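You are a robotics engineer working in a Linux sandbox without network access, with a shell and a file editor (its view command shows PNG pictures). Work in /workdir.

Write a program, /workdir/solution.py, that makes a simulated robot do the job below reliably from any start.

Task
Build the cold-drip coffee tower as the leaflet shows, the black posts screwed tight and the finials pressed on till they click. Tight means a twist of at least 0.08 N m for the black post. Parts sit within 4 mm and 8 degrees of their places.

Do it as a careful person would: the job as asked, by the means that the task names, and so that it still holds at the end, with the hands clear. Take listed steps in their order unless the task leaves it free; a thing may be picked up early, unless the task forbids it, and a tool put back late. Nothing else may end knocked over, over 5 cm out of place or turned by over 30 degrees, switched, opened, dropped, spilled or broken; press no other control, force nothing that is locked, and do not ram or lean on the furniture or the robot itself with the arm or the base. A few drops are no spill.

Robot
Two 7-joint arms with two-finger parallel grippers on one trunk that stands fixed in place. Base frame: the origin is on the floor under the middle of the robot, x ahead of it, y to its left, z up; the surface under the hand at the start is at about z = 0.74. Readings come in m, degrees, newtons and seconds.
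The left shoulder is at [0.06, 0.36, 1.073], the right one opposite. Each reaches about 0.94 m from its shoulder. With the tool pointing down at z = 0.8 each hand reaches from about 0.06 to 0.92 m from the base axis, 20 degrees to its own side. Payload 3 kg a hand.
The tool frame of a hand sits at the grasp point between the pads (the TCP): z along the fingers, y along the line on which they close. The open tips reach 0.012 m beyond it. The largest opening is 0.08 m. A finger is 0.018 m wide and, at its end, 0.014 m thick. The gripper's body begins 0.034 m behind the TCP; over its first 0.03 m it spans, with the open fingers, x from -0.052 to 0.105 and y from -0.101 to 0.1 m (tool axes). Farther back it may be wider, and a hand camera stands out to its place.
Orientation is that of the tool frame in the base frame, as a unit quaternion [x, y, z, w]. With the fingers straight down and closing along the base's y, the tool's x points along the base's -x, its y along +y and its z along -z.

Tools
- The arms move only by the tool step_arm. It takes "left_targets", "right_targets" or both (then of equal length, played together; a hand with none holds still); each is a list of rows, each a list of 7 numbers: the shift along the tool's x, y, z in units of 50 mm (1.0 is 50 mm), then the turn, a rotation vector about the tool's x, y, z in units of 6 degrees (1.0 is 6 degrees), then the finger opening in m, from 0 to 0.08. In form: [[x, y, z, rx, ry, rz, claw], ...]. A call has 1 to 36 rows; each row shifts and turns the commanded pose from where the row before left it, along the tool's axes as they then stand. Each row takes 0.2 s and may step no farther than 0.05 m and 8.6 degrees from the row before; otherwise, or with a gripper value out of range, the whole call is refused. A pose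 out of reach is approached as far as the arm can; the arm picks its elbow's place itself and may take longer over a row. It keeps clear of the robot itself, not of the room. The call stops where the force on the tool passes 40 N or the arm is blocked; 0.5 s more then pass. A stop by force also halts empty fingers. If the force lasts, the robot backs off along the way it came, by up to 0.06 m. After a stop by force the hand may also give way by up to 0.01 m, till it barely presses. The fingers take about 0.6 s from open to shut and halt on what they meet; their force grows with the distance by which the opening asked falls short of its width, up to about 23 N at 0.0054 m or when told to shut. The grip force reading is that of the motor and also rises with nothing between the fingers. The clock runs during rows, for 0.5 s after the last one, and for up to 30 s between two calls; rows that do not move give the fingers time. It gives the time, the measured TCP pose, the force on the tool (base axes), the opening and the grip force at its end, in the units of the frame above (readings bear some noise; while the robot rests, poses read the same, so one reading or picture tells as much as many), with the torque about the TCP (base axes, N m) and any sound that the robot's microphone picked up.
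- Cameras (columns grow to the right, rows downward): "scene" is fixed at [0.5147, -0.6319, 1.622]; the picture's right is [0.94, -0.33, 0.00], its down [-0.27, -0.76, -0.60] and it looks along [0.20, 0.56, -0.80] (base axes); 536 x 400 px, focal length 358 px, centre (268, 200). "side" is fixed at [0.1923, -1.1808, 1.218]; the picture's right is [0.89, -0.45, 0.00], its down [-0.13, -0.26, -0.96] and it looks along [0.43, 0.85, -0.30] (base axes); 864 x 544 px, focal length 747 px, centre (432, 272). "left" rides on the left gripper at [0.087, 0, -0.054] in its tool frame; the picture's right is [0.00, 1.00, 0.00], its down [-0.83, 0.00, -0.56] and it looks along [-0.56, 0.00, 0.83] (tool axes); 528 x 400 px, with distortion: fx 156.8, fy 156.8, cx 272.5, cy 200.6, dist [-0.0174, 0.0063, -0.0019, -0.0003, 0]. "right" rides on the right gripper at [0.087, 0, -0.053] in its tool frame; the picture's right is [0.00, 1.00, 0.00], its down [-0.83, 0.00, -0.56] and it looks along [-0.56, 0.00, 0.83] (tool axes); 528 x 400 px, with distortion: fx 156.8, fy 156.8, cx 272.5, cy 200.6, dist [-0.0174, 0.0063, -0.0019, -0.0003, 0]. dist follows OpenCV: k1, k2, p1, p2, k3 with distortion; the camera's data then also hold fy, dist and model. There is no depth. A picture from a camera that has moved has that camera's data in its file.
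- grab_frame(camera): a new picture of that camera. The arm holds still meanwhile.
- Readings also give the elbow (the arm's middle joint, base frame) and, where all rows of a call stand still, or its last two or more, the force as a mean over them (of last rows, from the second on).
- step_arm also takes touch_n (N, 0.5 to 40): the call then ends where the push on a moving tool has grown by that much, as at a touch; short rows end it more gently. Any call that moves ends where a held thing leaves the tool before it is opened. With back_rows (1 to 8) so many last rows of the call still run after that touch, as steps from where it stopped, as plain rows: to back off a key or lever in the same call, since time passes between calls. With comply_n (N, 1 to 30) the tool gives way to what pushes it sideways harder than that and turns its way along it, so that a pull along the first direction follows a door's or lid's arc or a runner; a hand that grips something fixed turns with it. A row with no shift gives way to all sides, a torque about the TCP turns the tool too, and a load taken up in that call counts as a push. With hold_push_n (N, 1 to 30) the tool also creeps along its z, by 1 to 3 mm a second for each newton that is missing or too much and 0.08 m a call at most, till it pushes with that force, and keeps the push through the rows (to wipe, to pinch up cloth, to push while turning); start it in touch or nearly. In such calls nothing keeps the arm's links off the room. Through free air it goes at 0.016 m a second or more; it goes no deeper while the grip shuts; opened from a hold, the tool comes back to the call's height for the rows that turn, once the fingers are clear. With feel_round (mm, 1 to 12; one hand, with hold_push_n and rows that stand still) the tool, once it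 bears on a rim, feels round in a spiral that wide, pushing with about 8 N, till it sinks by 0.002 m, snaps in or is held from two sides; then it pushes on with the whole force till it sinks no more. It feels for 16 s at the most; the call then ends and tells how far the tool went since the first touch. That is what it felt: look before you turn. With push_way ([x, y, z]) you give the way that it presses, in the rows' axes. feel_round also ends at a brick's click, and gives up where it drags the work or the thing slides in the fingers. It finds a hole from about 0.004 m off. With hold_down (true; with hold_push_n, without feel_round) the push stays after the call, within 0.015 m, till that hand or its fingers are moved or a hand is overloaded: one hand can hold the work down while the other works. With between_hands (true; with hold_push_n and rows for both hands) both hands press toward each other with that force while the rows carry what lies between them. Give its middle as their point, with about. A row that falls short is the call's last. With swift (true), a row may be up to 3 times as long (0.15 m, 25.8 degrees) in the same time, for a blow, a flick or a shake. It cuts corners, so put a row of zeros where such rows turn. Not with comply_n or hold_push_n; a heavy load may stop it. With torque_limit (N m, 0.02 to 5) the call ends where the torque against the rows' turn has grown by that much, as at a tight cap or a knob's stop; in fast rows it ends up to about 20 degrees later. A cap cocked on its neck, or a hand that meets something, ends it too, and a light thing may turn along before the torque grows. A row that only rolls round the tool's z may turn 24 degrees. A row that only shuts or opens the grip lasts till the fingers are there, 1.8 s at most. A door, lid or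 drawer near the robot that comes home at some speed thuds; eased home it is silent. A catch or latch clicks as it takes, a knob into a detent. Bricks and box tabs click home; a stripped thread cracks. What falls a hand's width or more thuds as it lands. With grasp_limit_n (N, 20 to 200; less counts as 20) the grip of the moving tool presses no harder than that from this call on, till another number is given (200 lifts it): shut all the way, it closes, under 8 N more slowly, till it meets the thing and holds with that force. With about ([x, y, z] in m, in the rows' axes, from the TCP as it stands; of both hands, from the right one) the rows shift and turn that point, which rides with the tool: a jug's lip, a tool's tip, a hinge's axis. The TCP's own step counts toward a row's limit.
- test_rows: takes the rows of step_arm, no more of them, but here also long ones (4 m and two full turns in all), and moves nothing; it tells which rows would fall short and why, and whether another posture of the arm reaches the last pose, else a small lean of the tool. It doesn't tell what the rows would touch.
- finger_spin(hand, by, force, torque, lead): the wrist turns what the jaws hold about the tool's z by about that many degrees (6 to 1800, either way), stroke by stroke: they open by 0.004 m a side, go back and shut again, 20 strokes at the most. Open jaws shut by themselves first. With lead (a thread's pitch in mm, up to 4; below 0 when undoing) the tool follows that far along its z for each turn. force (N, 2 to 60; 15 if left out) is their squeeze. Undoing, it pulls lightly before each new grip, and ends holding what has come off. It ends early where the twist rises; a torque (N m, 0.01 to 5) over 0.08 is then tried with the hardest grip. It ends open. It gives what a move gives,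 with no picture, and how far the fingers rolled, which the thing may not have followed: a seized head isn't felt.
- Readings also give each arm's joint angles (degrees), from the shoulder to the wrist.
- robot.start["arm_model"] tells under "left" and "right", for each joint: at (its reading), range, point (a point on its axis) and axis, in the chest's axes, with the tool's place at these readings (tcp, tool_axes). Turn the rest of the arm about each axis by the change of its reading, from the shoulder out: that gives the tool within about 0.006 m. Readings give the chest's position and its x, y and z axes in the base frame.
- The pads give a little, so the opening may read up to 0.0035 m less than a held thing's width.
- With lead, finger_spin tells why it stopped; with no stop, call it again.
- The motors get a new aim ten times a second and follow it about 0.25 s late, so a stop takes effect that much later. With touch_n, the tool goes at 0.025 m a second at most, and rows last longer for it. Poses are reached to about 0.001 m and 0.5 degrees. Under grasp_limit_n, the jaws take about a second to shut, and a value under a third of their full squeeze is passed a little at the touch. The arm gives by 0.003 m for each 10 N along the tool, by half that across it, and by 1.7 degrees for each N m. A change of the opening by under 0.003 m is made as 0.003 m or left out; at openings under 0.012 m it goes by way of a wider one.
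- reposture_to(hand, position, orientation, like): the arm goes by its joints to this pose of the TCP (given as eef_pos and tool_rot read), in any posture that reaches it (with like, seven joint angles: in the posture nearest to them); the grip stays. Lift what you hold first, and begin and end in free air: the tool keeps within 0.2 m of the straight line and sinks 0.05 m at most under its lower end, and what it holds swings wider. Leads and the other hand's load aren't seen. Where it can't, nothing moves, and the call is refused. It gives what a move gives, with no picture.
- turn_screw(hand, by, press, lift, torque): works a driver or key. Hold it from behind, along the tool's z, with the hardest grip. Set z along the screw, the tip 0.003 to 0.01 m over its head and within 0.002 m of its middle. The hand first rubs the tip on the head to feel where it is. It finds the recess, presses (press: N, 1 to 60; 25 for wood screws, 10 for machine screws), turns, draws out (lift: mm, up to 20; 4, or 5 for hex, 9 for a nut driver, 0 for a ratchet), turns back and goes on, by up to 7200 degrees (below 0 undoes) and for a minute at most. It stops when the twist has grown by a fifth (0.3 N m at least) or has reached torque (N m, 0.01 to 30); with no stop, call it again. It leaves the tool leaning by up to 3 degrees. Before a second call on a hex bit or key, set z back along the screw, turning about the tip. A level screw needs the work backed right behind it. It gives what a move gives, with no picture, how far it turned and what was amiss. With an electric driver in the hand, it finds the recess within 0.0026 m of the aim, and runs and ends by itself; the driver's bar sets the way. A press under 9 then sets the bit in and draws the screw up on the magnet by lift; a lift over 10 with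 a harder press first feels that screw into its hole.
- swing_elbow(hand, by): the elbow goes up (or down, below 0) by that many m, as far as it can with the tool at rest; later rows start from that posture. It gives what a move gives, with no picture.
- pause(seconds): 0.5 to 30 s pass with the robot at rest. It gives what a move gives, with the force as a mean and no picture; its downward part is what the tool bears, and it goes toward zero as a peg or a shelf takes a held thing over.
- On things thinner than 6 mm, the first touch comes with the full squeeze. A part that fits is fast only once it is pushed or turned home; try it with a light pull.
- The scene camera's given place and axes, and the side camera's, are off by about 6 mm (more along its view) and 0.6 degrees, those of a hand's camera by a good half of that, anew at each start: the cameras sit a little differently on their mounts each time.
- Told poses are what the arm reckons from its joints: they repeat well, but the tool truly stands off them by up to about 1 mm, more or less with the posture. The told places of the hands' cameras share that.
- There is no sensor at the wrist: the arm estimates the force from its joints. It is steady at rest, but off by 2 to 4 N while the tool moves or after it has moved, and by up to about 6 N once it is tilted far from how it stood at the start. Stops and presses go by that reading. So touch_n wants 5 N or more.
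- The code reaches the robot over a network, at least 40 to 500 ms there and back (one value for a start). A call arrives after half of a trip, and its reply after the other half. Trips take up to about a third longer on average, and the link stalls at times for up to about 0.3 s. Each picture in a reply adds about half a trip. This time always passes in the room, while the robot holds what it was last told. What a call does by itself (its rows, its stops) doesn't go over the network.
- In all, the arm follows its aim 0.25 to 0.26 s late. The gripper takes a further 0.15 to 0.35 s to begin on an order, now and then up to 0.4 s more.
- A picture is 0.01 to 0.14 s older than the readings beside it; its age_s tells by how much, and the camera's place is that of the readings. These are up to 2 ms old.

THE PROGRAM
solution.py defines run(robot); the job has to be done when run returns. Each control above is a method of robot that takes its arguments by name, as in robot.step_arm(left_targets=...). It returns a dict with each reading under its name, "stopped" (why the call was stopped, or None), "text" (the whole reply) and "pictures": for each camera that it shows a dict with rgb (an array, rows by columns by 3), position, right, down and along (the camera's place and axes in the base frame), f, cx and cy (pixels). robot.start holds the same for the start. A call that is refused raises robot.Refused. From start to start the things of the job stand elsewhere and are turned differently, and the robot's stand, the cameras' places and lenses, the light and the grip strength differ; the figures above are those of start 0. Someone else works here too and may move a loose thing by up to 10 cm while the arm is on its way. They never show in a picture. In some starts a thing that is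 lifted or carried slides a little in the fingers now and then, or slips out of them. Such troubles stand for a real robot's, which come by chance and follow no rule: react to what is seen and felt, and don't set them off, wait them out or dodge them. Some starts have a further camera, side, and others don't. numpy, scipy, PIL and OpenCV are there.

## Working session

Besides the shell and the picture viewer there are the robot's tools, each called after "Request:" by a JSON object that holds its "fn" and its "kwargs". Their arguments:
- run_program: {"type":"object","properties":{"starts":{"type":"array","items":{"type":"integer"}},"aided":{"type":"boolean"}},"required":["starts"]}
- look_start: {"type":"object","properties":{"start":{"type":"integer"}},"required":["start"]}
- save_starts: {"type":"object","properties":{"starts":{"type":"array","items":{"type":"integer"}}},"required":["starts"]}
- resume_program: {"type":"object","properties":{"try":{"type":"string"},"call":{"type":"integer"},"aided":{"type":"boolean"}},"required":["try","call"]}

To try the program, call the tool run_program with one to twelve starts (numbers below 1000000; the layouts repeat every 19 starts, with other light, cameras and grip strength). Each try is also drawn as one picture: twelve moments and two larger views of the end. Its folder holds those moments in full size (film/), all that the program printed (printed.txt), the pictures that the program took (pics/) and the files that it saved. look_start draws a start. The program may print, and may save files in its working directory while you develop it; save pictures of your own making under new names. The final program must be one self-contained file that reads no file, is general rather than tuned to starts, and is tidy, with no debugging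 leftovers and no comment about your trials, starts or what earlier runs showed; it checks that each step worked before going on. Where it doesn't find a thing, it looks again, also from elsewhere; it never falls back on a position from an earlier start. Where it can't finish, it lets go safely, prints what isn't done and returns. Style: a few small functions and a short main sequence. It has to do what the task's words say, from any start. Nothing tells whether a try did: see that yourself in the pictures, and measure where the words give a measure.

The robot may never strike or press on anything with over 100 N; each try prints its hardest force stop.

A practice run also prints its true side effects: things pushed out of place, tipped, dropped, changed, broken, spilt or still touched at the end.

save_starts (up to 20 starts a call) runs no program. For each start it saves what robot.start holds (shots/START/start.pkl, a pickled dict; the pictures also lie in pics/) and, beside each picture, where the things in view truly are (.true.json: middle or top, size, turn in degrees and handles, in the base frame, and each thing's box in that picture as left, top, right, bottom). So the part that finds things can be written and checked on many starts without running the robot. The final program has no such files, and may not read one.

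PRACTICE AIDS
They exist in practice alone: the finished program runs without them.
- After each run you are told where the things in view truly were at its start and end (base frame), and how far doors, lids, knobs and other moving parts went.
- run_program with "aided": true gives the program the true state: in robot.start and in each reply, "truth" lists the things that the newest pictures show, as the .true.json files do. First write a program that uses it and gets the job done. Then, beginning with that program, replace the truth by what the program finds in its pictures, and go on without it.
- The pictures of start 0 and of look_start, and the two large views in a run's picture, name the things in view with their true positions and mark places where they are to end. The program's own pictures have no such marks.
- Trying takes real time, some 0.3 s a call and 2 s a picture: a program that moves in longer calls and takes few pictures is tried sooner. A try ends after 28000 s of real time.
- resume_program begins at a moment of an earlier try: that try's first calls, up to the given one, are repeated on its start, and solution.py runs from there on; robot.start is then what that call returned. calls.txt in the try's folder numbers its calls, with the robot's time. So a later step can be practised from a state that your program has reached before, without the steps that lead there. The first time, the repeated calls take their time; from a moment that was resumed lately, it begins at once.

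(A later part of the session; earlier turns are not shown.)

```bash
cd /workdir && cat src/e_hand.py src/f_plan.py
```

```text
# ---------------------------------------------------------------- the arms

OPEN = 0.08
FLANGE, WRIST_OFFSET, UPPER_ARM, FOREARM = 0.207, 0.088, 0.3266, 0.3928
REST_JOINTS = [0, 11, 0, 70, 0, 100, 0]


class Trouble(Exception):
    """A step went wrong and may be tried again."""


class Stuck(Exception):
    """The job cannot go on."""


@dataclass
class Load:
    """What a hand holds: its pose in the tool's axes, now and at first, where the tool took it, whether it
    stood there, and its width between the fingers."""
    kind: str
    pose: Pose
    gripped: Pose
    taken: Pose
    stood: bool
    width: float


def tool_pose(point, yaw, pitch=0.0):
    """Fingers down, the camera behind them as seen along yaw, and the tips pitched along yaw."""
    return Pose(point, turn(UP * yaw) @ turn([0, -pitch, 0]) @ np.diag([-1.0, 1.0, -1.0]))


def eased(length):
    """The shares of a move at the ends of its rows, for a length in full steps."""
    steps = np.ones(max(1, math.ceil(length)))
    if length > 1.5:
        steps = np.r_[0.5, steps[1:], 0.5]
    return np.cumsum(steps) / steps.sum()


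class Hand:
    def __init__(self, robot, side):
        self.robot, self.side, self.sign = robot, side, 1 if side == 'left' else -1
        self.shoulder = np.add(robot.start['chest position'], [0.06, 0.36 * self.sign, 0])
        self.rest = tool_pose([0.68, 0.36, 1.2] if side == 'left' else [0.68, -0.42, 1.2], 0)
        self.mount, self.offset = Pose([0, 0, 0]), np.zeros(3)
        self.claw = OPEN
        self.load = None
        self.heard = ''
        self.failed = []
        self.read(robot.start)

    def read(self, reply):
        self.reply = reply
        self.pose = Pose(reply[f'{self.side}_eef_pos'], Rotation.from_quat(reply[f'{self.side}_tool_rot']).as_matrix())
        self.opening = reply[f'{self.side}_opening']
        self.force = np.array(reply[f'{self.side}_force'])
        self.joints = reply[f'{self.side}_joint angles']
        self.heard += str(reply.get('heard', ''))
        return reply['stopped']

    def azimuth(self, point):
        return bearing(point - self.shoulder)

    def twist(self, pose):
        """The angle of the last joint, which ranges from -209 to 119."""
        return wrap((pose.yaw - self.azimuth(pose.p)) * self.sign + 45) - 45

    def facing(self, point, twist):
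        """The pose, fingers down, with this twist of the last joint."""
        return tool_pose(point, self.azimuth(point) + twist * self.sign)

    def wrist(self, pose):
        axis = pose.R[:, 2]
        flange = pose.p - FLANGE * axis
        return flange - WRIST_OFFSET * unit(flange - self.shoulder - (flange - self.shoulder) @ axis * axis)

    def spare_reach(self, pose):
        return UPPER_ARM + FOREARM - np.linalg.norm(self.wrist(pose) - self.shoulder)

    def bend(self, pose):
        """The angle between the forearm and the fingers."""
        line = self.wrist(pose) - self.shoulder
        span = np.linalg.norm(line)
        corner = math.acos(min(1, (FOREARM ** 2 + span ** 2 - UPPER_ARM ** 2) / (2 * FOREARM * span)))
        return math.degrees(math.acos(line @ pose.R[:, 2] / span) - corner) - 12

    def reaches(self, pose):
        return (self.spare_reach(pose) > 0.002 and -197 < self.twist(pose) < 107
                and self.bend(pose) > 0 and pose.lean > 127)

    def drawn_in(self, pose):
        """The pose, drawn toward the shoulder till it is within reach."""
        while self.spare_reach(pose) < 0.004:
            pose = pose.shifted(-0.003 * heading(self.azimuth(pose.p)))
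        return pose

    def swing(self, start, end):
        """The spin about the vertical, the way that the wrist can go, and the tilt that lead from start to end."""
        spin = (self.twist(end) - self.twist(start)) * self.sign + wrap(self.azimuth(end.p) - self.azimuth(start.p))
        return spin, turn_of(start.R.T @ turn(-UP * spin) @ end.R)

    def between(self, start, end, step):
        """The poses of the rows from start to end."""
        spin, tilt = self.swing(start, end)
        length = max(np.linalg.norm(end.p - start.p) / step, math.hypot(spin, np.linalg.norm(tilt)) / 7.8)
        return [Pose(start.p + share * (end.p - start.p), turn(UP * spin * share) @ start.R @ turn(tilt * share))
                for share in eased(length)]

    def move(self, *stations, step=0.045, **options):
        """Goes through the poses and tells why it was stopped, if it was."""
        path = [self.pose]
        for station in stations:
            path += self.between(path[-1], station, step)
        steps = [before.inverse() @ after for before, after in zip(path, path[1:])]
        steps = [s for s in steps[:-1] if np.linalg.norm(s.p) + np.linalg.norm(turn_of(s.R)) > 1e-6] + steps[-1:]
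        rows = [[*map(float, s.p / 0.05), *map(float, turn_of(s.R) / 6), float(self.claw)] for s in steps]
        for first in range(0, len(rows), 36):
            if self.read(self.robot.step_arm(**{f'{self.side}_targets': rows[first:first + 36]}, **options)):
                break
        return self.reply['stopped']

    def go(self, *stations, step=0.045):
        """Moves through free air and makes sure of arriving."""
        for _ in range(3):
            if self.move(*stations, step=step):
                break
            miss = self.pose.inverse() @ stations[-1]
            if np.linalg.norm(miss.p) < 0.002 and miss.lean < 1 and abs(miss.yaw) < 1:
                return
            stations = stations[-1:]
        self.check_load()
        self.failed.append(stations[-1])
        raise Trouble(f'the {self.side} arm does not get to {stations[-1].p.round(3)}')

    def check_load(self):
        if self.load and self.opening < self.load.width - 0.003:
            raise Trouble(f'the {self.load.kind} has slipped in the fingers')

    def straighten(self):
        """Brings the elbow back up, in the rest pose."""
        orientation = Rotation.from_matrix(self.rest.R).as_quat()
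        self.read(self.robot.reposture_to(hand=self.side, position=self.rest.p.tolist(),
                                          orientation=orientation.tolist(), like=REST_JOINTS))

    def rise(self, by):
        self.move(self.drawn_in(self.pose.shifted(UP * by)))

    def grip(self, opening):
        self.claw = float(np.clip(opening, 0, OPEN))
        self.read(self.robot.step_arm(**{f'{self.side}_targets': [[0.0] * 6 + [self.claw]]}))

    def camera(self, picture):
        return told_camera(picture).shifted(-self.offset) @ self.mount

    def look(self):
        picture = self.robot.grab_frame(camera=self.side)['pictures'][self.side]
        return View(picture, self.camera(picture), self.pose, self.opening)


# ---------------------------------------------------------------- planning grips and ways

# height: of the TCP over the part's underside; width: the opening that holds it;
# entry: how far over its seat the part first meets the tower; slack: from how far over it the part has gone in.
Grip = namedtuple('Grip', 'height width entry slack')
GRIPS = {
    'base': Grip(0.035, 0.0055, 0.0, 0.0),
    'black post': Grip(0.100, 0.0151, 0.012, 0.008),
    'carafe': Grip(0.090, 0.0475, 0.004, 0.0025),
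    'shelf': Grip(0.0135, 0.0155, 0.024, 0.004),
    'cup': Grip(0.052, 0.0576, 0.014, 0.004),
    'filter': Grip(0.051, 0.0119, 0.057, 0.008),
    'sprinkler': Grip(0.019, 0.0562, 0.006, 0.0035),
    'brass post': Grip(0.080, 0.0151, 0.014, 0.006),
    'finial': Grip(0.016, 0.0187, 0.009, 0.005),
    'flask': Grip(0.094, 0.0515, 0.014, 0.004),
    'lid': Grip(0.019, 0.0536, 0.006, 0.0035),
    'needle': Grip(0.1205, 0.0173, 0.107, 0.004),
}
# Where along its axis a lying part can be gripped, and from what lean a part drops back onto its foot.
LYING_GRIPS = {'black post': (0.090, 0.060, 0.030), 'brass post': (0.070, 0.045, 0.020), 'finial': (0.011,),
               'carafe': (0.086,), 'cup': (0.050, 0.030), 'flask': (0.095,), 'filter': (0.043,), 'needle': (0.121,),
               'sprinkler': (0.010,), 'lid': (0.010,)}
RIGHTING = {'finial': 24, 'filter': 28, 'cup': 10, 'sprinkler': 32, 'lid': 32}
UPRIGHT_ONLY = ('shelf', 'filter', 'carafe')
PITCHES = (0, -7, -14, -21, -28, -35, -42, -49)
FAIR, BLOCKED = 5.0, 16.0
Plan = namedtuple('Plan', 'cost hand take put')
NO_PLAN = Plan(np.inf, None, None, None)
Room = namedtuple('Room', 'columns back left')


@dataclass(eq=False)
class Part:
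    kind: str
    pose: Pose
    move_before: int = None
    moved: bool = False


def columns_of(kind, pose):
    """Upright cylinders (x, y, radius, top) that enclose a part."""
    if kind in THREEFOLD:
        hub, end = ((0.084, 0.020), (0.003, 0.032)) if kind == 'base' else ((0.042, 0.010), (0.015, 0.010))
        return [(*pose.p[:2], hub[0], pose.p[2] + hub[1])] + [
            (*pose.apply(POST_CIRCLE * heading(corner))[:2], end[0], pose.p[2] + end[1]) for corner in CORNERS]
    radii, heights = SHAPES[kind].profile.T
    if standing(pose):
        return [(*pose.p[:2], radius, pose.p[2] + heights[radii >= radius].max()) for radius in set(radii)]
    levels = np.linspace(0, heights[-1], 12)
    return [(x, y, radius, z + radius * math.sin(math.radians(pose.lean)))
            for (x, y, z), radius in zip(pose.apply(np.outer(levels, UP)), np.interp(levels, heights, radii))]


def holder_columns(things):
    """Cylinders that enclose the rack under the posts and the stand under the needle."""
    posts = [pose.p[:2] for kind, pose in things if kind.endswith('post')]
    return ([(*(a + b) / 2, 0.024, TABLE + RACK) for a, b in itertools.product(posts, posts) if a[0] <= b[0]]
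            + [(*pose.p[:2], 0.032, TABLE + RACK) for kind, pose in things if kind == 'needle'])


def leaflet_columns(pose):
    """Rows of cylinders that rise like stairs over the leaflet."""
    return [(*pose.apply([Leaflet.depth * row / 8 + 0.03, y, 0])[:2], 0.03, TABLE + Leaflet.height * (row + 1) / 8)
            for row in range(8) for y in np.linspace(-1, 1, 12) * (Leaflet.width / 2 - 0.022)]


def top_of(kind, pose):
    return max(column[3] for column in columns_of(kind, pose))


def box_points(xs, ys, z):
    return [(x, y, z) for x in np.linspace(*xs, 2 + int((xs[1] - xs[0]) / 0.008))
            for y in np.linspace(*ys, 2 + int((ys[1] - ys[0]) / 0.008))]


PALM = np.array(box_points((-0.028, 0.020), (-0.101, 0.101), -0.034)
                + box_points((-0.052, -0.036), (-0.101, 0.101), -0.043)
                + box_points((0.028, 0.036), (-0.101, 0.101), -0.043)
                + box_points((0.044, 0.105), (-0.022, 0.022), -0.034)
                + [(x, y, -0.09) for x in (-0.052, 0.036) for y in np.linspace(-0.104, 0.104, 21)])


def finger_points(opening):
    return np.array([(x, side * (opening / 2 + y), z) for x in (-0.009, 0, 0.009) for side in (-1, 1)
                     for z, thick in ((0.012, 0.014), (-0.004, 0.016), (-0.02, 0.02)) for y in (0, thick)])


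def body_of(hand, pose, extra=()):
    """Points and radii that fill the palm, the extra points in the tool's axes, the wrist and the forearm."""
    wrist = hand.wrist(pose)
    back = unit(hand.shoulder + UP * 0.12 - wrist)
    inward = hand.sign * unit(np.cross(back, pose.R[:, 2]))
    along = np.repeat(np.arange(-0.04, 0.4, 0.04), 3)
    bulge = np.interp(along, [-0.04, 0, 0.06, 0.22], [0.01, 0.08, 0.08, 0]) * np.resize([0, 0.5, 1], len(along))
    groups = [(pose.apply(np.vstack([PALM, *extra])), 0.0),
              (pose.apply(np.outer([-0.13, -0.17, -0.21, -0.25], UP)), 0.046),
              (wrist + np.outer(along, back) + np.outer(bulge, inward), 0.053)]
    return np.vstack([points for points, _ in groups]), np.hstack([[r] * len(points) for points, r in groups])


def beside(points, columns):
    """How far each point is to the side of each column."""
    return np.hypot(points[:, :1] - columns[:, 0], points[:, 1:2] - columns[:, 1]) - columns[:, 2]


def clearance(hand, pose, room, opening=None):
    """How near the palm and forearm, and with an opening the fingers, come to anything."""
    points, radii = body_of(hand, pose, [finger_points(opening)] if opening else [])
    columns = room.columns[room.columns[:, 3] > points[:, 2].min() - 0.05]
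    aside, above = beside(points, columns), points[:, 2:] - columns[:, 3]
    things = np.where((aside > 0) & (above > 0), np.hypot(aside, above), np.maximum(aside, above)).min(1, initial=1)
    back = max(room.back, pose.p[0] + 0.03)
    walls = np.minimum(0.88 * (back - points[:, 0]) + 0.47 * (points[:, 2] - TABLE), room.left - points[:, 1])
    return min(np.min(things - radii), np.min(walls - radii) / 8 + 0.012, points[:len(PALM), 2].min() - TABLE)


def awkwardness(hand, tool, room, opening=None):
    """The cost of a tool pose: for passing near things, for a twisted or stretched arm and for having failed."""
    free, spare = clearance(hand, tool, room, opening), hand.spare_reach(tool)
    failures = sum(gap(pose.p, tool.p) < 0.03 and np.trace(pose.R.T @ tool.R) > 2.9 for pose in hand.failed)
    return (50 * max(0, 0.02 - free) + 2500 * max(0, 0.004 - free) + 0.3 * (hand.twist(tool) / 150) ** 2
            + 5 * max(0, 0.04 - spare) + 400 * max(0, 0.009 - spare) + max(0, 15 - hand.bend(tool)) / 10 + 3 * failures)


def holds(part, pitch):
    """For each way to hold a part: its pose in the tool's axes, and the tool poses that take it so."""
    kind, pose = part.kind, part.pose
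    point, yaws = UP * GRIPS[kind].height, range(0, 360, 10)
    if kind == 'shelf':
        point, yaws = point - heading(0) * (Shelf.hub + Shelf.bore) / 2, CORNERS
        tools = [pose @ tool_pose(point, yaw, pitch) for yaw in (90, -90)]
    elif standing(pose):
        tools = [pose @ tool_pose(point, 0, pitch)]
    elif upended(pose):
        tools = [tool_pose(pose.apply(UP * SHAPES[kind].height * 0.4), pose.yaw, pitch) @ Pose([0, 0, -0.005])]
    else:
        yaws = [0]
        tools = [tool_pose(pose.apply(UP * z), pose.yaw + flip, pitch) for z in LYING_GRIPS[kind] for flip in (0, 180)]
    for tool in tools:
        tips = tool.apply(finger_points(0))[:, 2].min()
        held = tool.shifted(UP * max(0, underside(kind, pose) + 0.0015 - tips)).inverse() @ pose
        yield held, [pose @ upright([0, 0, 0], yaw) @ held.inverse() for yaw in yaws]


def best_tool(hand, tools, lift, room, opening=None):
    """The least awkward of these tool poses, and its cost."""
    return min(((awkwardness(hand, tool, room, opening), tool) for tool in tools
                if hand.reaches(tool) and hand.reaches(tool.shifted(UP * lift))),
               key=lambda option: option[0], default=(np.inf, None))


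def above_floor(room, part):
    """The room without what the part lies on."""
    return room._replace(columns=room.columns[room.columns[:, 3] > underside(part.kind, part.pose) + 0.003])


def like_poses(kind, pose):
    """The poses, turned about the vertical, that serve as well as this one."""
    yaws = CORNERS if kind == 'shelf' else range(0, 360, 10) if standing(pose) or upended(pose) else [0]
    return [Pose(pose.p, turn(UP * yaw) @ pose.R) for yaw in yaws]


def plan_carry(hand, part, target, room, entry=0.0, pitches=PITCHES):
    """The cheapest way for this hand to take the part and to set it down at the target, if there is one."""
    best, around = NO_PLAN, above_floor(room, part)
    targets = like_poses(part.kind, target) if target else []
    for pitch in pitches:
        extra = abs(pitch) / (12 if standing(part.pose) else 50)
        for held, takes in holds(part, pitch) if best.cost > extra else ():
            taking, take = best_tool(hand, takes, 0.03, around, GRIPS[part.kind].width + 0.018)
            if taking + extra < best.cost:
                puts = [pose @ held.inverse() for pose in targets]
                putting, put = best_tool(hand, puts, entry + 0.012, room) if puts else (0, None)
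                best = min(best, Plan(taking + putting + extra, hand, take, put), key=lambda plan: plan.cost)
    return best


def passing_height(hand, pose, columns, margin):
    """The least height of the TCP at which the hand and its load pass over everything here."""
    extra = [finger_points(max(hand.opening, hand.claw))]
    if hand.load:
        extra.append(np.vstack(hulls_of(hand.load.kind, hand.load.pose))[::5])
        if not hand.load.stood:
            extra.append(-UP @ pose.R * (SHAPES[hand.load.kind].height + 0.01))
    points, radii = body_of(hand, pose, extra)
    tops = np.where(beside(points, columns) < radii[:, None] + margin, columns[:, 3], TABLE).max(1)
    return pose.p[2] + np.max(tops + radii + margin - points[:, 2])


def way_over(hand, start, via, goal, columns):
    """Poses from over start, by way of a point, to over the goal. They rise once and sink once, and only as
    far as they must with a load; an empty hand keeps well up."""
    corners = np.array([start.p, via, goal.p])
    marks = np.cumsum([0, gap(start.p, via) + 1e-6, gap(via, goal.p) + 1e-6])
    spin, tilt = hand.swing(start, goal)
    rows = max(marks[-1] / (0.025 if hand.load else 0.04), math.hypot(spin, np.linalg.norm(tilt)) / 7.7)
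    poses = [Pose([np.interp(share * marks[-1], marks, axis) for axis in corners.T],
                  turn(UP * spin * share) @ start.R @ turn(tilt * share))
             for share in np.linspace(0, 1, math.ceil(rows) + 1)]
    heights = np.r_[start.p[2], np.zeros(len(poses) - 2), goal.p[2]]
    for _ in range(2):
        needs = [passing_height(hand, pose, columns, 0.016 if hand.load else 0.022) for pose in poses]
        heights = np.maximum(heights, ndimage.maximum_filter1d(needs, 3 if hand.load else 7))
        heights = np.minimum(np.maximum.accumulate(heights), np.maximum.accumulate(heights[::-1])[::-1])
        poses = [hand.drawn_in(Pose(at_height(pose.p, z), pose.R)) for pose, z in zip(poses, heights)]
    return poses


def low_way(hand, start, goal, room, front):
    """The way for a load that keeps it lowest, with little detour."""
    vias = [start.p + reach * heading(angle) for reach in (0.07, 0.14) for angle in range(0, 360, 24)]
    vias = [via for via in vias if via[0] > min(front + 0.07, start.p[0]) and via[0] < room.back - 0.05
            and via[1] < max(room.left - 0.11, start.p[1]) and 0.33 < gap(via, hand.shoulder) < 0.78]
    ways = [way_over(hand, start, via, goal, room.columns) for via in [(start.p + goal.p) / 2] + vias]
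    return min(ways, key=lambda way: sum(gap(a.p, b.p) * (b.p[2] - start.p[2] + 0.05) for a, b in zip(way, way[1:])))


def distances(points, start, end):
    """The horizontal distances of points from the stretch between start and end."""
    way, offsets = (end - start)[:2], points[:, :2] - start[:2]
    share = np.clip(offsets @ way / (way @ way + 1e-12), 0, 1)
    return np.linalg.norm(offsets - np.outer(share, way), axis=1)
```

```bash
cd /workdir && sed -n 1,380p src/g_job.py
```

```text
# ---------------------------------------------------------------- the bench

def seats(kind, z, corners=False):
    return [(kind, pose) for _, pose in on_corners(None, z * MM)] if corners else [(kind, Pose(UP * z * MM))]


STEPS = (seats('black post', 20, True) + seats('carafe', 20) + seats('shelf', 124) + seats('cup', 120)
         + seats('filter', 123) + seats('sprinkler', 174) + seats('brass post', 134, True) + seats('shelf', 220)
         + seats('finial', 231, True) + seats('flask', 216) + seats('lid', 306) + seats('needle', 215))
LEFT_HANDED = ('black post', 'brass post', 'shelf')
AREA = (0.3, -0.8), (1.04, 0.62)


def tower_of(steps):
    return Group(SHAPES['base'].members + [(SHAPES[kind], seat) for kind, seat in steps])


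class Bench:
    """The two hands, the parts on the table and the tower."""

    def __init__(self, robot):
        self.robot = robot
        self.hands = self.left, self.right = Hand(robot, 'left'), Hand(robot, 'right')
        self.parts, self.built, self.fixtures, self.lost = [], [], [], []
        self.base = self.edges = self.walls = None

    def hand_for(self, kind):
        return self.left if kind in LEFT_HANDED else self.right

    def of_kind(self, kind):
        return [part for part in self.parts if part.kind == kind]

    def things(self, without=(), built=None):
        """The kind and the pose of every part whose place is known."""
        return ([(part.kind, part.pose) for part in self.parts + [self.base] if part not in without]
                + [(kind, self.base.pose @ seat) for kind, seat in (self.built if built is None else built)])

    def top_on(self, kind, seat):
        return top_end(kind, self.base.pose @ seat)

    def room(self, without=(), built=None):
        columns = [column for thing in self.things(without, built) for column in columns_of(*thing)]
        return Room(np.array(columns + self.fixtures), *self.walls)

    def lose(self, part, why):
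        """Notes that a part has to be looked for, and breaks the step off."""
        self.parts = [other for other in self.parts if other is not part]
        self.lost.append((part.kind, part.pose.p))
        raise Trouble(f'the {part.kind} {why}')


def park(bench, hand):
    if gap(hand.pose.p, hand.rest.p) > 0.01:
        travel(bench, hand, hand.rest)
        if abs(hand.joints[2]) > 12:
            hand.straighten()


def travel(bench, hand, goal):
    """Goes up, across and down to the goal, with the other hand out of the way. An elbow that has drifted
    is set right first, the sooner when the goal is near the wall on the left."""
    if goal is not hand.rest:
        if abs(hand.joints[2]) > (12 if goal.p[1] > 0.25 else 35) and not hand.load:
            park(bench, hand)
        park(bench, bench.left if hand is bench.right else bench.right)
    if hand.load:
        way = low_way(hand, hand.pose.shifted(UP * 0.03), goal, bench.room(), bench.edges[0])
        hand.move(hand.pose.shifted(UP * 0.03), step=0.015)
        hand.check_load()
        hand.go(*way, goal, step=0.03)
        hand.check_load()
    else:
        columns = bench.room().columns if bench.base else np.array([[0, 0, 9, TABLE + 0.22]])
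        hand.go(*way_over(hand, hand.pose, (hand.pose.p + goal.p) / 2, goal, columns), goal)


def lower(hand, tool, entry):
    """Feels its way down from entry over the tool pose, and tells how far over it the hand stopped."""
    hand.go(tool.shifted(UP * (entry + 0.005)), step=0.02)
    hand.move(tool.shifted(-UP * 0.005), step=0.0025, touch_n=8)
    hand.check_load()
    return hand.pose.p[2] - tool.p[2]


def point_at(bench, point):
    """Brings shut fingertips over a point, and gives the hand and the pose in which they touch it."""
    options = []
    for hand, pitch in itertools.product(bench.hands, PITCHES[:3]):
        tools = [tool_pose(point, yaw, pitch) @ Pose([0, 0, -0.012]) for yaw in range(0, 360, 15)]
        cost, tool = best_tool(hand, tools, 0.02, bench.room())
        options.append((cost + 3 * gap(hand.pose.p, point) + (pitch / 6) ** 2, hand, tool))
    cost, hand, tool = min(options, key=lambda option: option[0])
    if cost > BLOCKED + 5:
        raise Stuck(f'no hand gets to {point.round(3)}')
    hand.grip(0)
    travel(bench, hand, tool.shifted(UP * 0.022))
    return hand, tool


def felt_at(bench, point):
    """Whether fingertips that come from above meet something at this point."""
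    hand, tool = point_at(bench, point)
    height = lower(hand, tool.shifted(-UP * 0.003), 0.018) - 0.003
    note('felt', '', hand, height)
    hand.rise(0.04)
    return abs(height) < 0.004


# ---------------------------------------------------------------- finding the parts

def told_offset(views):
    """By how much the told places of a camera are shifted, level, against those of its tool."""
    axes = np.vstack([np.c_[view.tool.R, np.eye(3)[:, :2]] for view in views])
    apart = np.hstack([view.picture['position'] - view.tool.p for view in views])
    return np.r_[np.linalg.lstsq(axes, apart, rcond=None)[0][3:], 0]


def calibrate(bench, hand, kind, pose, earlier):
    """Finds how the hand's camera sits on its mount, from looks at one part from several sides.
    Gives the earlier views and the new ones, all set right."""
    views = []
    for twist, z in ((75, 1.0), (75, 0.91), (-5, 0.91), (-85, 0.91), (-165, 0.91)):
        high = hand.drawn_in(hand.facing(at_height(pose.p, 1.0), twist))
        hand.go(Pose(at_height(high.p, z), high.R)) if views else travel(bench, hand, high)
        views.append(hand.look())
    hand.offset = told_offset(earlier + views)
    for view in views:
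        view.camera = hand.camera(view.picture)
    result = best_fit(fit(SHAPES[kind], start, views, [0.005, 0.005, 0.0003, 0, 0, 3], (14, 14, 11, 8, 6, 4, 3, 2, 2, 2),
                          camera_play=[0.003, 0.003, 0.004, 0.5, 0.5, 0.5])
                      for start in (pose, measure(kind, pose.p, views, 0.012).pose))
    note('calib', kind, result, pose)
    if result.support < 0.55:
        raise Trouble(f'the {hand.side} camera does not show the {kind} clearly')
    hand.mount = hand.mount @ result.camera
    for view in earlier + views:
        view.camera = hand.camera(view.picture)
    return earlier + views


def sweep(bench, hand, kind, stations):
    """Views from the stations (x, y, yaw), and from beside them till a part of this kind is found, on which the
    hand's camera is then calibrated."""
    views = []
    for inward, z in ((0, 1.0), (0.08, 1.04), (0.16, 0.98)):
        for x, y, yaw in stations:
            travel(bench, hand, hand.drawn_in(tool_pose([x, y - hand.sign * inward, z], yaw)))
            views.append(hand.look())
        chart = Map(views, *AREA)
        bench.edges = bench.edges or chart.table_edges()
        for pose in search(chart, kind, 1, [], bench.edges):
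            return calibrate(bench, hand, kind, pose, views)
    raise Stuck(f'no {kind} is to be seen')


def survey(bench):
    """Looks the table over and finds the parts."""
    views = sweep(bench, bench.right, 'base', ((0.53, -0.52, 0), (0.76, -0.52, 60), (0.76, -0.3, 120),
                                               (0.53, -0.3, 0), (0.53, -0.08, 0), (0.74, -0.08, 120)))
    views += sweep(bench, bench.left, 'shelf', ((0.53, 0.36, 0), (0.76, 0.38, -90), (0.76, 0.14, -120), (0.53, 0.12, 0)))
    chart, things, missing = Map(views, *AREA), [], []
    for kind, count in COUNTS.items():
        found = search(chart, kind, count, things, bench.edges)
        things += [(kind, pose) for pose in found]
        missing += [kind] * (count - len(found))
    if 'base' in missing:
        raise Trouble('the base is not to be seen')
    bench.base, *bench.parts = [Part(*thing) for thing in things]
    leaflet = search_leaflet(views, np.array([bench.edges[0] + 0.46, bench.base.pose.p[1], TABLE]))
    bench.fixtures = holder_columns(things) + (leaflet_columns(leaflet) if leaflet else [])
    bench.walls = bench.edges[0] + 0.45, max(pose.p[1] for _, pose in things) + 0.11
    bench.lost = [(kind, bench.base.pose.p) for kind in missing]


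def look_round(bench, point, height, count):
    """Views of a point from several sides, from this height or as near to it as there is room."""
    hand = min(bench.hands, key=lambda hand: gap(hand.shoulder, point))
    hand.claw, room, views = OPEN, bench.room(), []
    for sector in sorted(np.array_split(np.arange(-170, 91, 20), count),
                         key=lambda sector: sector[0] * (-1 if hand.twist(hand.pose) > -40 else 1)):
        options = []
        for twist, back in itertools.product(sector, (0, 0.04, 0.08, 0.12)):
            pose = hand.drawn_in(hand.facing(at_height(point, height), twist) @ Pose([back, 0, 0]))
            pose = Pose(at_height(pose.p, max(height, passing_height(hand, pose, room.columns, 0.022))), pose.R)
            pose = hand.drawn_in(pose)
            eye = pose.apply([0.087, 0, -0.054])
            options.append((awkwardness(hand, pose, room) / 30 + np.linalg.norm(eye - point)
                            + abs(twist - sector.mean()) / 2000, pose))
        travel(bench, hand, min(options, key=lambda option: option[0])[1])
        views.append(hand.look())
    return views


def find_tower(bench, near):
    """Finds the base, with what stands on it, after it has been moved."""
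    views = look_round(bench, near, max(0.92, TABLE + tower_of(bench.built).height + 0.03), 2)
    if bench.built:
        poses = [upright(near, bench.base.pose.yaw + yaw) for yaw in range(-60, 60, 6)]
    else:
        poses = search(Map(views, near - 0.25, near + 0.25), 'base', 1, [], bench.edges) or [bench.base.pose]
    result = locate(tower_of(bench.built), poses, grid(0.12 * bool(bench.built), 0.003), views, [0.003, 0.003, 0, 0, 0, 3])
    note('found', 'base', result, bench.base.pose)
    if result.support < CLEARLY:
        raise Trouble('the base is not to be seen')
    bench.base.pose = result.pose
    for part in bench.parts:
        part.move_before = None


def on_tower(bench, number, views, reach):
    """The best fit for a step's part on or about its seat."""
    kind, seat = STEPS[number]
    shape = Group([(SHAPES[kind], seat)], tower_of(STEPS[:number]).members)
    shifts = np.vstack([grid(reach, 0.002) + UP * z for z in np.arange(0, min(GRIPS[kind].entry, 0.024) + MM, 0.003)])
    play = [0.002, 0.002, 0.001, 0, 0, 0]
    result = likelier(fit(shape, bench.base.pose, views, play), locate(shape, [bench.base.pose], shifts, views, play))
    return result._replace(pose=result.pose @ seat)


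def find_part(bench, kind, near):
    """Looks for a part round a place, and then all over the table."""
    due = STEPS[len(bench.built)]
    if kind == due[0] == 'filter' and gap(near, bench.base.pose.p) < 0.06 and felt_at(bench, bench.top_on(*due)):
        return bench.built.append(due)
    stations = [np.array([bench.edges[0] + x, y, TABLE]) for x in (0.1, 0.32) for y in np.arange(-0.55, 0.4, 0.23)]
    for centre in [at_height(near, TABLE)] + sorted(stations, key=lambda station: gap(station, near)):
        views = look_round(bench, centre, 0.96, 3)
        if kind == due[0] != 'filter' and gap(centre, bench.base.pose.p) < 0.1:
            result = on_tower(bench, len(bench.built), views, 0.025)
            if result.support > SURELY:
                return bench.parts.append(Part(kind, result.pose))
        masked = [copy.deepcopy(view) for view in views]
        for view, (other, pose) in itertools.product(masked, bench.things()):
            if other not in THREEFOLD or kind in ('lid', 'shelf') or pose.p[2] > TABLE + 0.05:
                view.cover(hulls_of(other, pose))
        chart = Map(masked, centre - 0.22, centre + 0.22)
        for guess in itertools.islice(search_fallen(chart, kind, bench.things(), bench.edges, views), 2):
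            note('guess', kind, guess, guess.pose)
            place = middle(kind, guess.pose)
            close = look_round(bench, place, top_of(kind, guess.pose) + 0.07, 2)
            result = any_pose(kind, place, close, 0.024 if kind in RACKED else 0.012, guess.pose)
            note('found', kind, result, guess.pose)
            if result.support > SURELY:
                return bench.parts.append(Part(kind, settled(kind, result.pose)))
    raise Stuck(f'the {kind} is not to be found')


# ---------------------------------------------------------------- taking and setting down

def look_at(hand, kind, pose, reach):
    """Fits a part that rests near this pose."""
    spins = (0,) if standing(pose) else (-8, -4, 0, 4, 8)
    pivot = Pose(middle(kind, pose))
    poses = [upright(pivot.p, spin) @ pivot.inverse() @ pose for spin in spins]
    play = [0.003, 0.003, 0, 0, 0, 3 * (kind in THREEFOLD or not standing(pose))]
    shape, views = shape_of(kind, pose), [hand.look()]
    return best_fit([fit(shape, pose, views, play), locate(shape, poses, grid(reach, reach / 10), views, play)])


def take(bench, part, plan):
    """Looks at a part from close by and grips it."""
    hand, width = plan.hand, GRIPS[part.kind].width
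    over = UP * (top_of(part.kind, part.pose) - plan.take.p[2])
    hand.claw = OPEN
    travel(bench, hand, hand.drawn_in(plan.take.shifted(over + UP * 0.035)))
    result = look_at(hand, part.kind, part.pose, 0.015)
    note('take', part.kind, result, part.pose)
    if result.support < FAINTLY:
        bench.lose(part, 'is not where it was')
    tool, part.pose = result.pose @ part.pose.inverse() @ plan.take, result.pose
    hand.claw = min(OPEN, width + (0.012 if part.kind == 'base' else 0.018))
    hand.go(tool.shifted(over + UP * 0.019))
    if not hand.move(tool, step=0.005, touch_n=10) or hand.pose.p[2] < tool.p[2] + 0.002:
        hand.grip(0)
    if abs(hand.opening - width) > 0.003:
        hand.failed.append(tool)
        hand.grip(width + 0.018)
        hand.move(tool.shifted(over + UP * 0.025), step=0.02)
        bench.lose(part, 'has not come between the fingers')


def carry(bench, part, plan, lift):
    """Takes a part to a little over where the plan puts it."""
    hand, centred = plan.hand, plan.take.inverse() @ part.pose
    take(bench, part, plan)
    held = hand.pose.inverse() @ part.pose
    held.p[1] = centred.p[1]
    hand.load = Load(part.kind, held, held, hand.pose, standing(part.pose), GRIPS[part.kind].width)
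    bench.parts.remove(part)
    travel(bench, hand, hand.drawn_in(plan.put.shifted(UP * lift + 0.012 * heading(plan.put.yaw))))


def look_at_load(hand):
    """Measures how far the held part has slid or swung, and gives the view with it masked out."""
    load, view = hand.load, hand.look()
    shape, pivot = (SHAPES if load.stood else FALLEN)[load.kind], upright(hand.pose.p, hand.pose.yaw)
    swings = not load.stood and shape.height > 0.03
    play = [0.0005 if load.stood else 0.002, 0.0007, 0.002, 0.3, 2 if swings else 0.7, load.kind == 'shelf']
    poses = [pivot @ leaning([0, 0, 0], 0, swing) @ pivot.inverse() @ hand.pose @ load.gripped @ upright([0, 0, 0], spin)
             for swing in (range(-45, 46, 3) if swings else [0])
             for spin in (range(-12, 13, 2) if load.kind == 'shelf' else [0])]
    result = likelier(fit(shape, hand.pose @ load.pose, [view], play, pivot=pivot),
                      locate(shape, poses, np.outer(np.arange(-0.014, 0.0011, MM), UP), [view], play, pivot))
    note('held', load.kind, result, hand.pose @ load.pose)
    if result.support > FAINTLY:
        load.pose = hand.pose.inverse() @ result.pose
    view.cover(hulls_of(load.kind, hand.pose @ load.pose))
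    return view


def tool_for(hand, target):
    """The tool pose nearest to the present one that sets the held part down at the target."""
    held = hand.pose @ hand.load.pose
    if hand.load.kind == 'shelf':
        return upright(target.p, held.yaw - wrap(held.yaw - target.yaw, 120)) @ hand.load.pose.inverse()
    righting = Rotation.align_vectors([target.R[:, 2]], [held.R[:, 2]])[0].as_matrix()
    return Pose(target.p, righting @ held.R) @ hand.load.pose.inverse()


def let_go(hand):
    load, hand.load = hand.load, None
    hand.grip(GRIPS[load.kind].width + (0.005 if load.kind == 'filter' else 0.012))
    hand.rise(max(0, top_of(load.kind, hand.pose @ load.pose) - hand.pose.p[2]) + 0.035)


def spare_place(bench, hand):
    """A tool pose that sets the held part down where it was taken or, as a post's peg is easily missed, on the table."""
    load, tools = hand.load, []
    if load.stood and load.kind.endswith('post'):
        tools = [upright(pose.p, yaw) @ load.gripped.inverse() for yaw in range(0, 360, 20)
                 for _, pose in standing_places(bench, Part(load.kind, Pose(at_height(hand.pose.p, TABLE))), ())[:3]]
    return best_tool(hand, tools, 0.06, bench.room())[1] or load.taken


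def put_down(bench, hand):
    """Sets down what the hand still holds, however low it hangs now. Either way it has to be looked for."""
    load, tool = hand.load, hand.load.taken
    hand.grip(0)
    if hand.opening > 0.003:
        sunk = 0.035 * (hand.opening < GRIPS[load.kind].width - 0.003)
        load.pose, load.width = load.gripped.shifted(-sunk * UP @ hand.pose.R), hand.opening
        if gap(hand.pose.p, tool.p) > 0.003:
            tool = spare_place(bench, hand)
            travel(bench, hand, hand.drawn_in(tool.shifted(UP * (sunk + 0.03))))
        hand.move(tool.shifted(-UP * 0.004), step=0.004, touch_n=8)
    bench.lost.append((load.kind, hand.pose.p))
    let_go(hand)


# ---------------------------------------------------------------- making room

def table_spots(bench, part, radius, step):
    """Spots on the table, within reach of the part's hand, with this much room to the table's edges."""
    (front, right, _), shoulder = bench.edges, bench.hand_for(part.kind).shoulder
    spots = at_height(middle(part.kind, part.pose), TABLE) + grid(0.6, step)
    (x, y, _), span = spots.T, distances(spots, shoulder, shoulder)
    return spots[(front + radius + 0.01 < x) & (x < front + 0.42 - radius) & (right + 0.04 < y - radius)
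                 & (y + radius < bench.walls[1] - 0.1) & (0.35 < span) & (span < 0.77)]


def best_few(places):
    """The cheapest of the places (cost, pose) that lie well apart."""
    few = []
    for cost, pose in sorted(places, key=lambda place: place[0]):
        if len(few) < 6 and all(gap(pose.p, other.p) > 0.05 for _, other in few):
            few.append((cost, pose))
    return few


def standing_places(bench, part, keep_clear):
    """Poses from which a part's hand can later take it straight from above, with their costs."""
    radius, shoulder = SHAPES[part.kind].radius, bench.hand_for(part.kind).shoulder
    spots = table_spots(bench, part, radius, 0.02)
    free = beside(spots, bench.room([part]).columns).min(1) - radius
    tower = keep_clear[1] if keep_clear else bench.base.pose.p
    shadow = np.array([distances(tower[None], shoulder, spot)[0] for spot in spots])
    costs = (distances(spots, part.pose.p, part.pose.p) + 10 * (0.06 - free).clip(0) + 20 * (0.19 - shadow).clip(0)
             + 2 * (distances(spots, shoulder, shoulder) - 0.65).clip(0)
```

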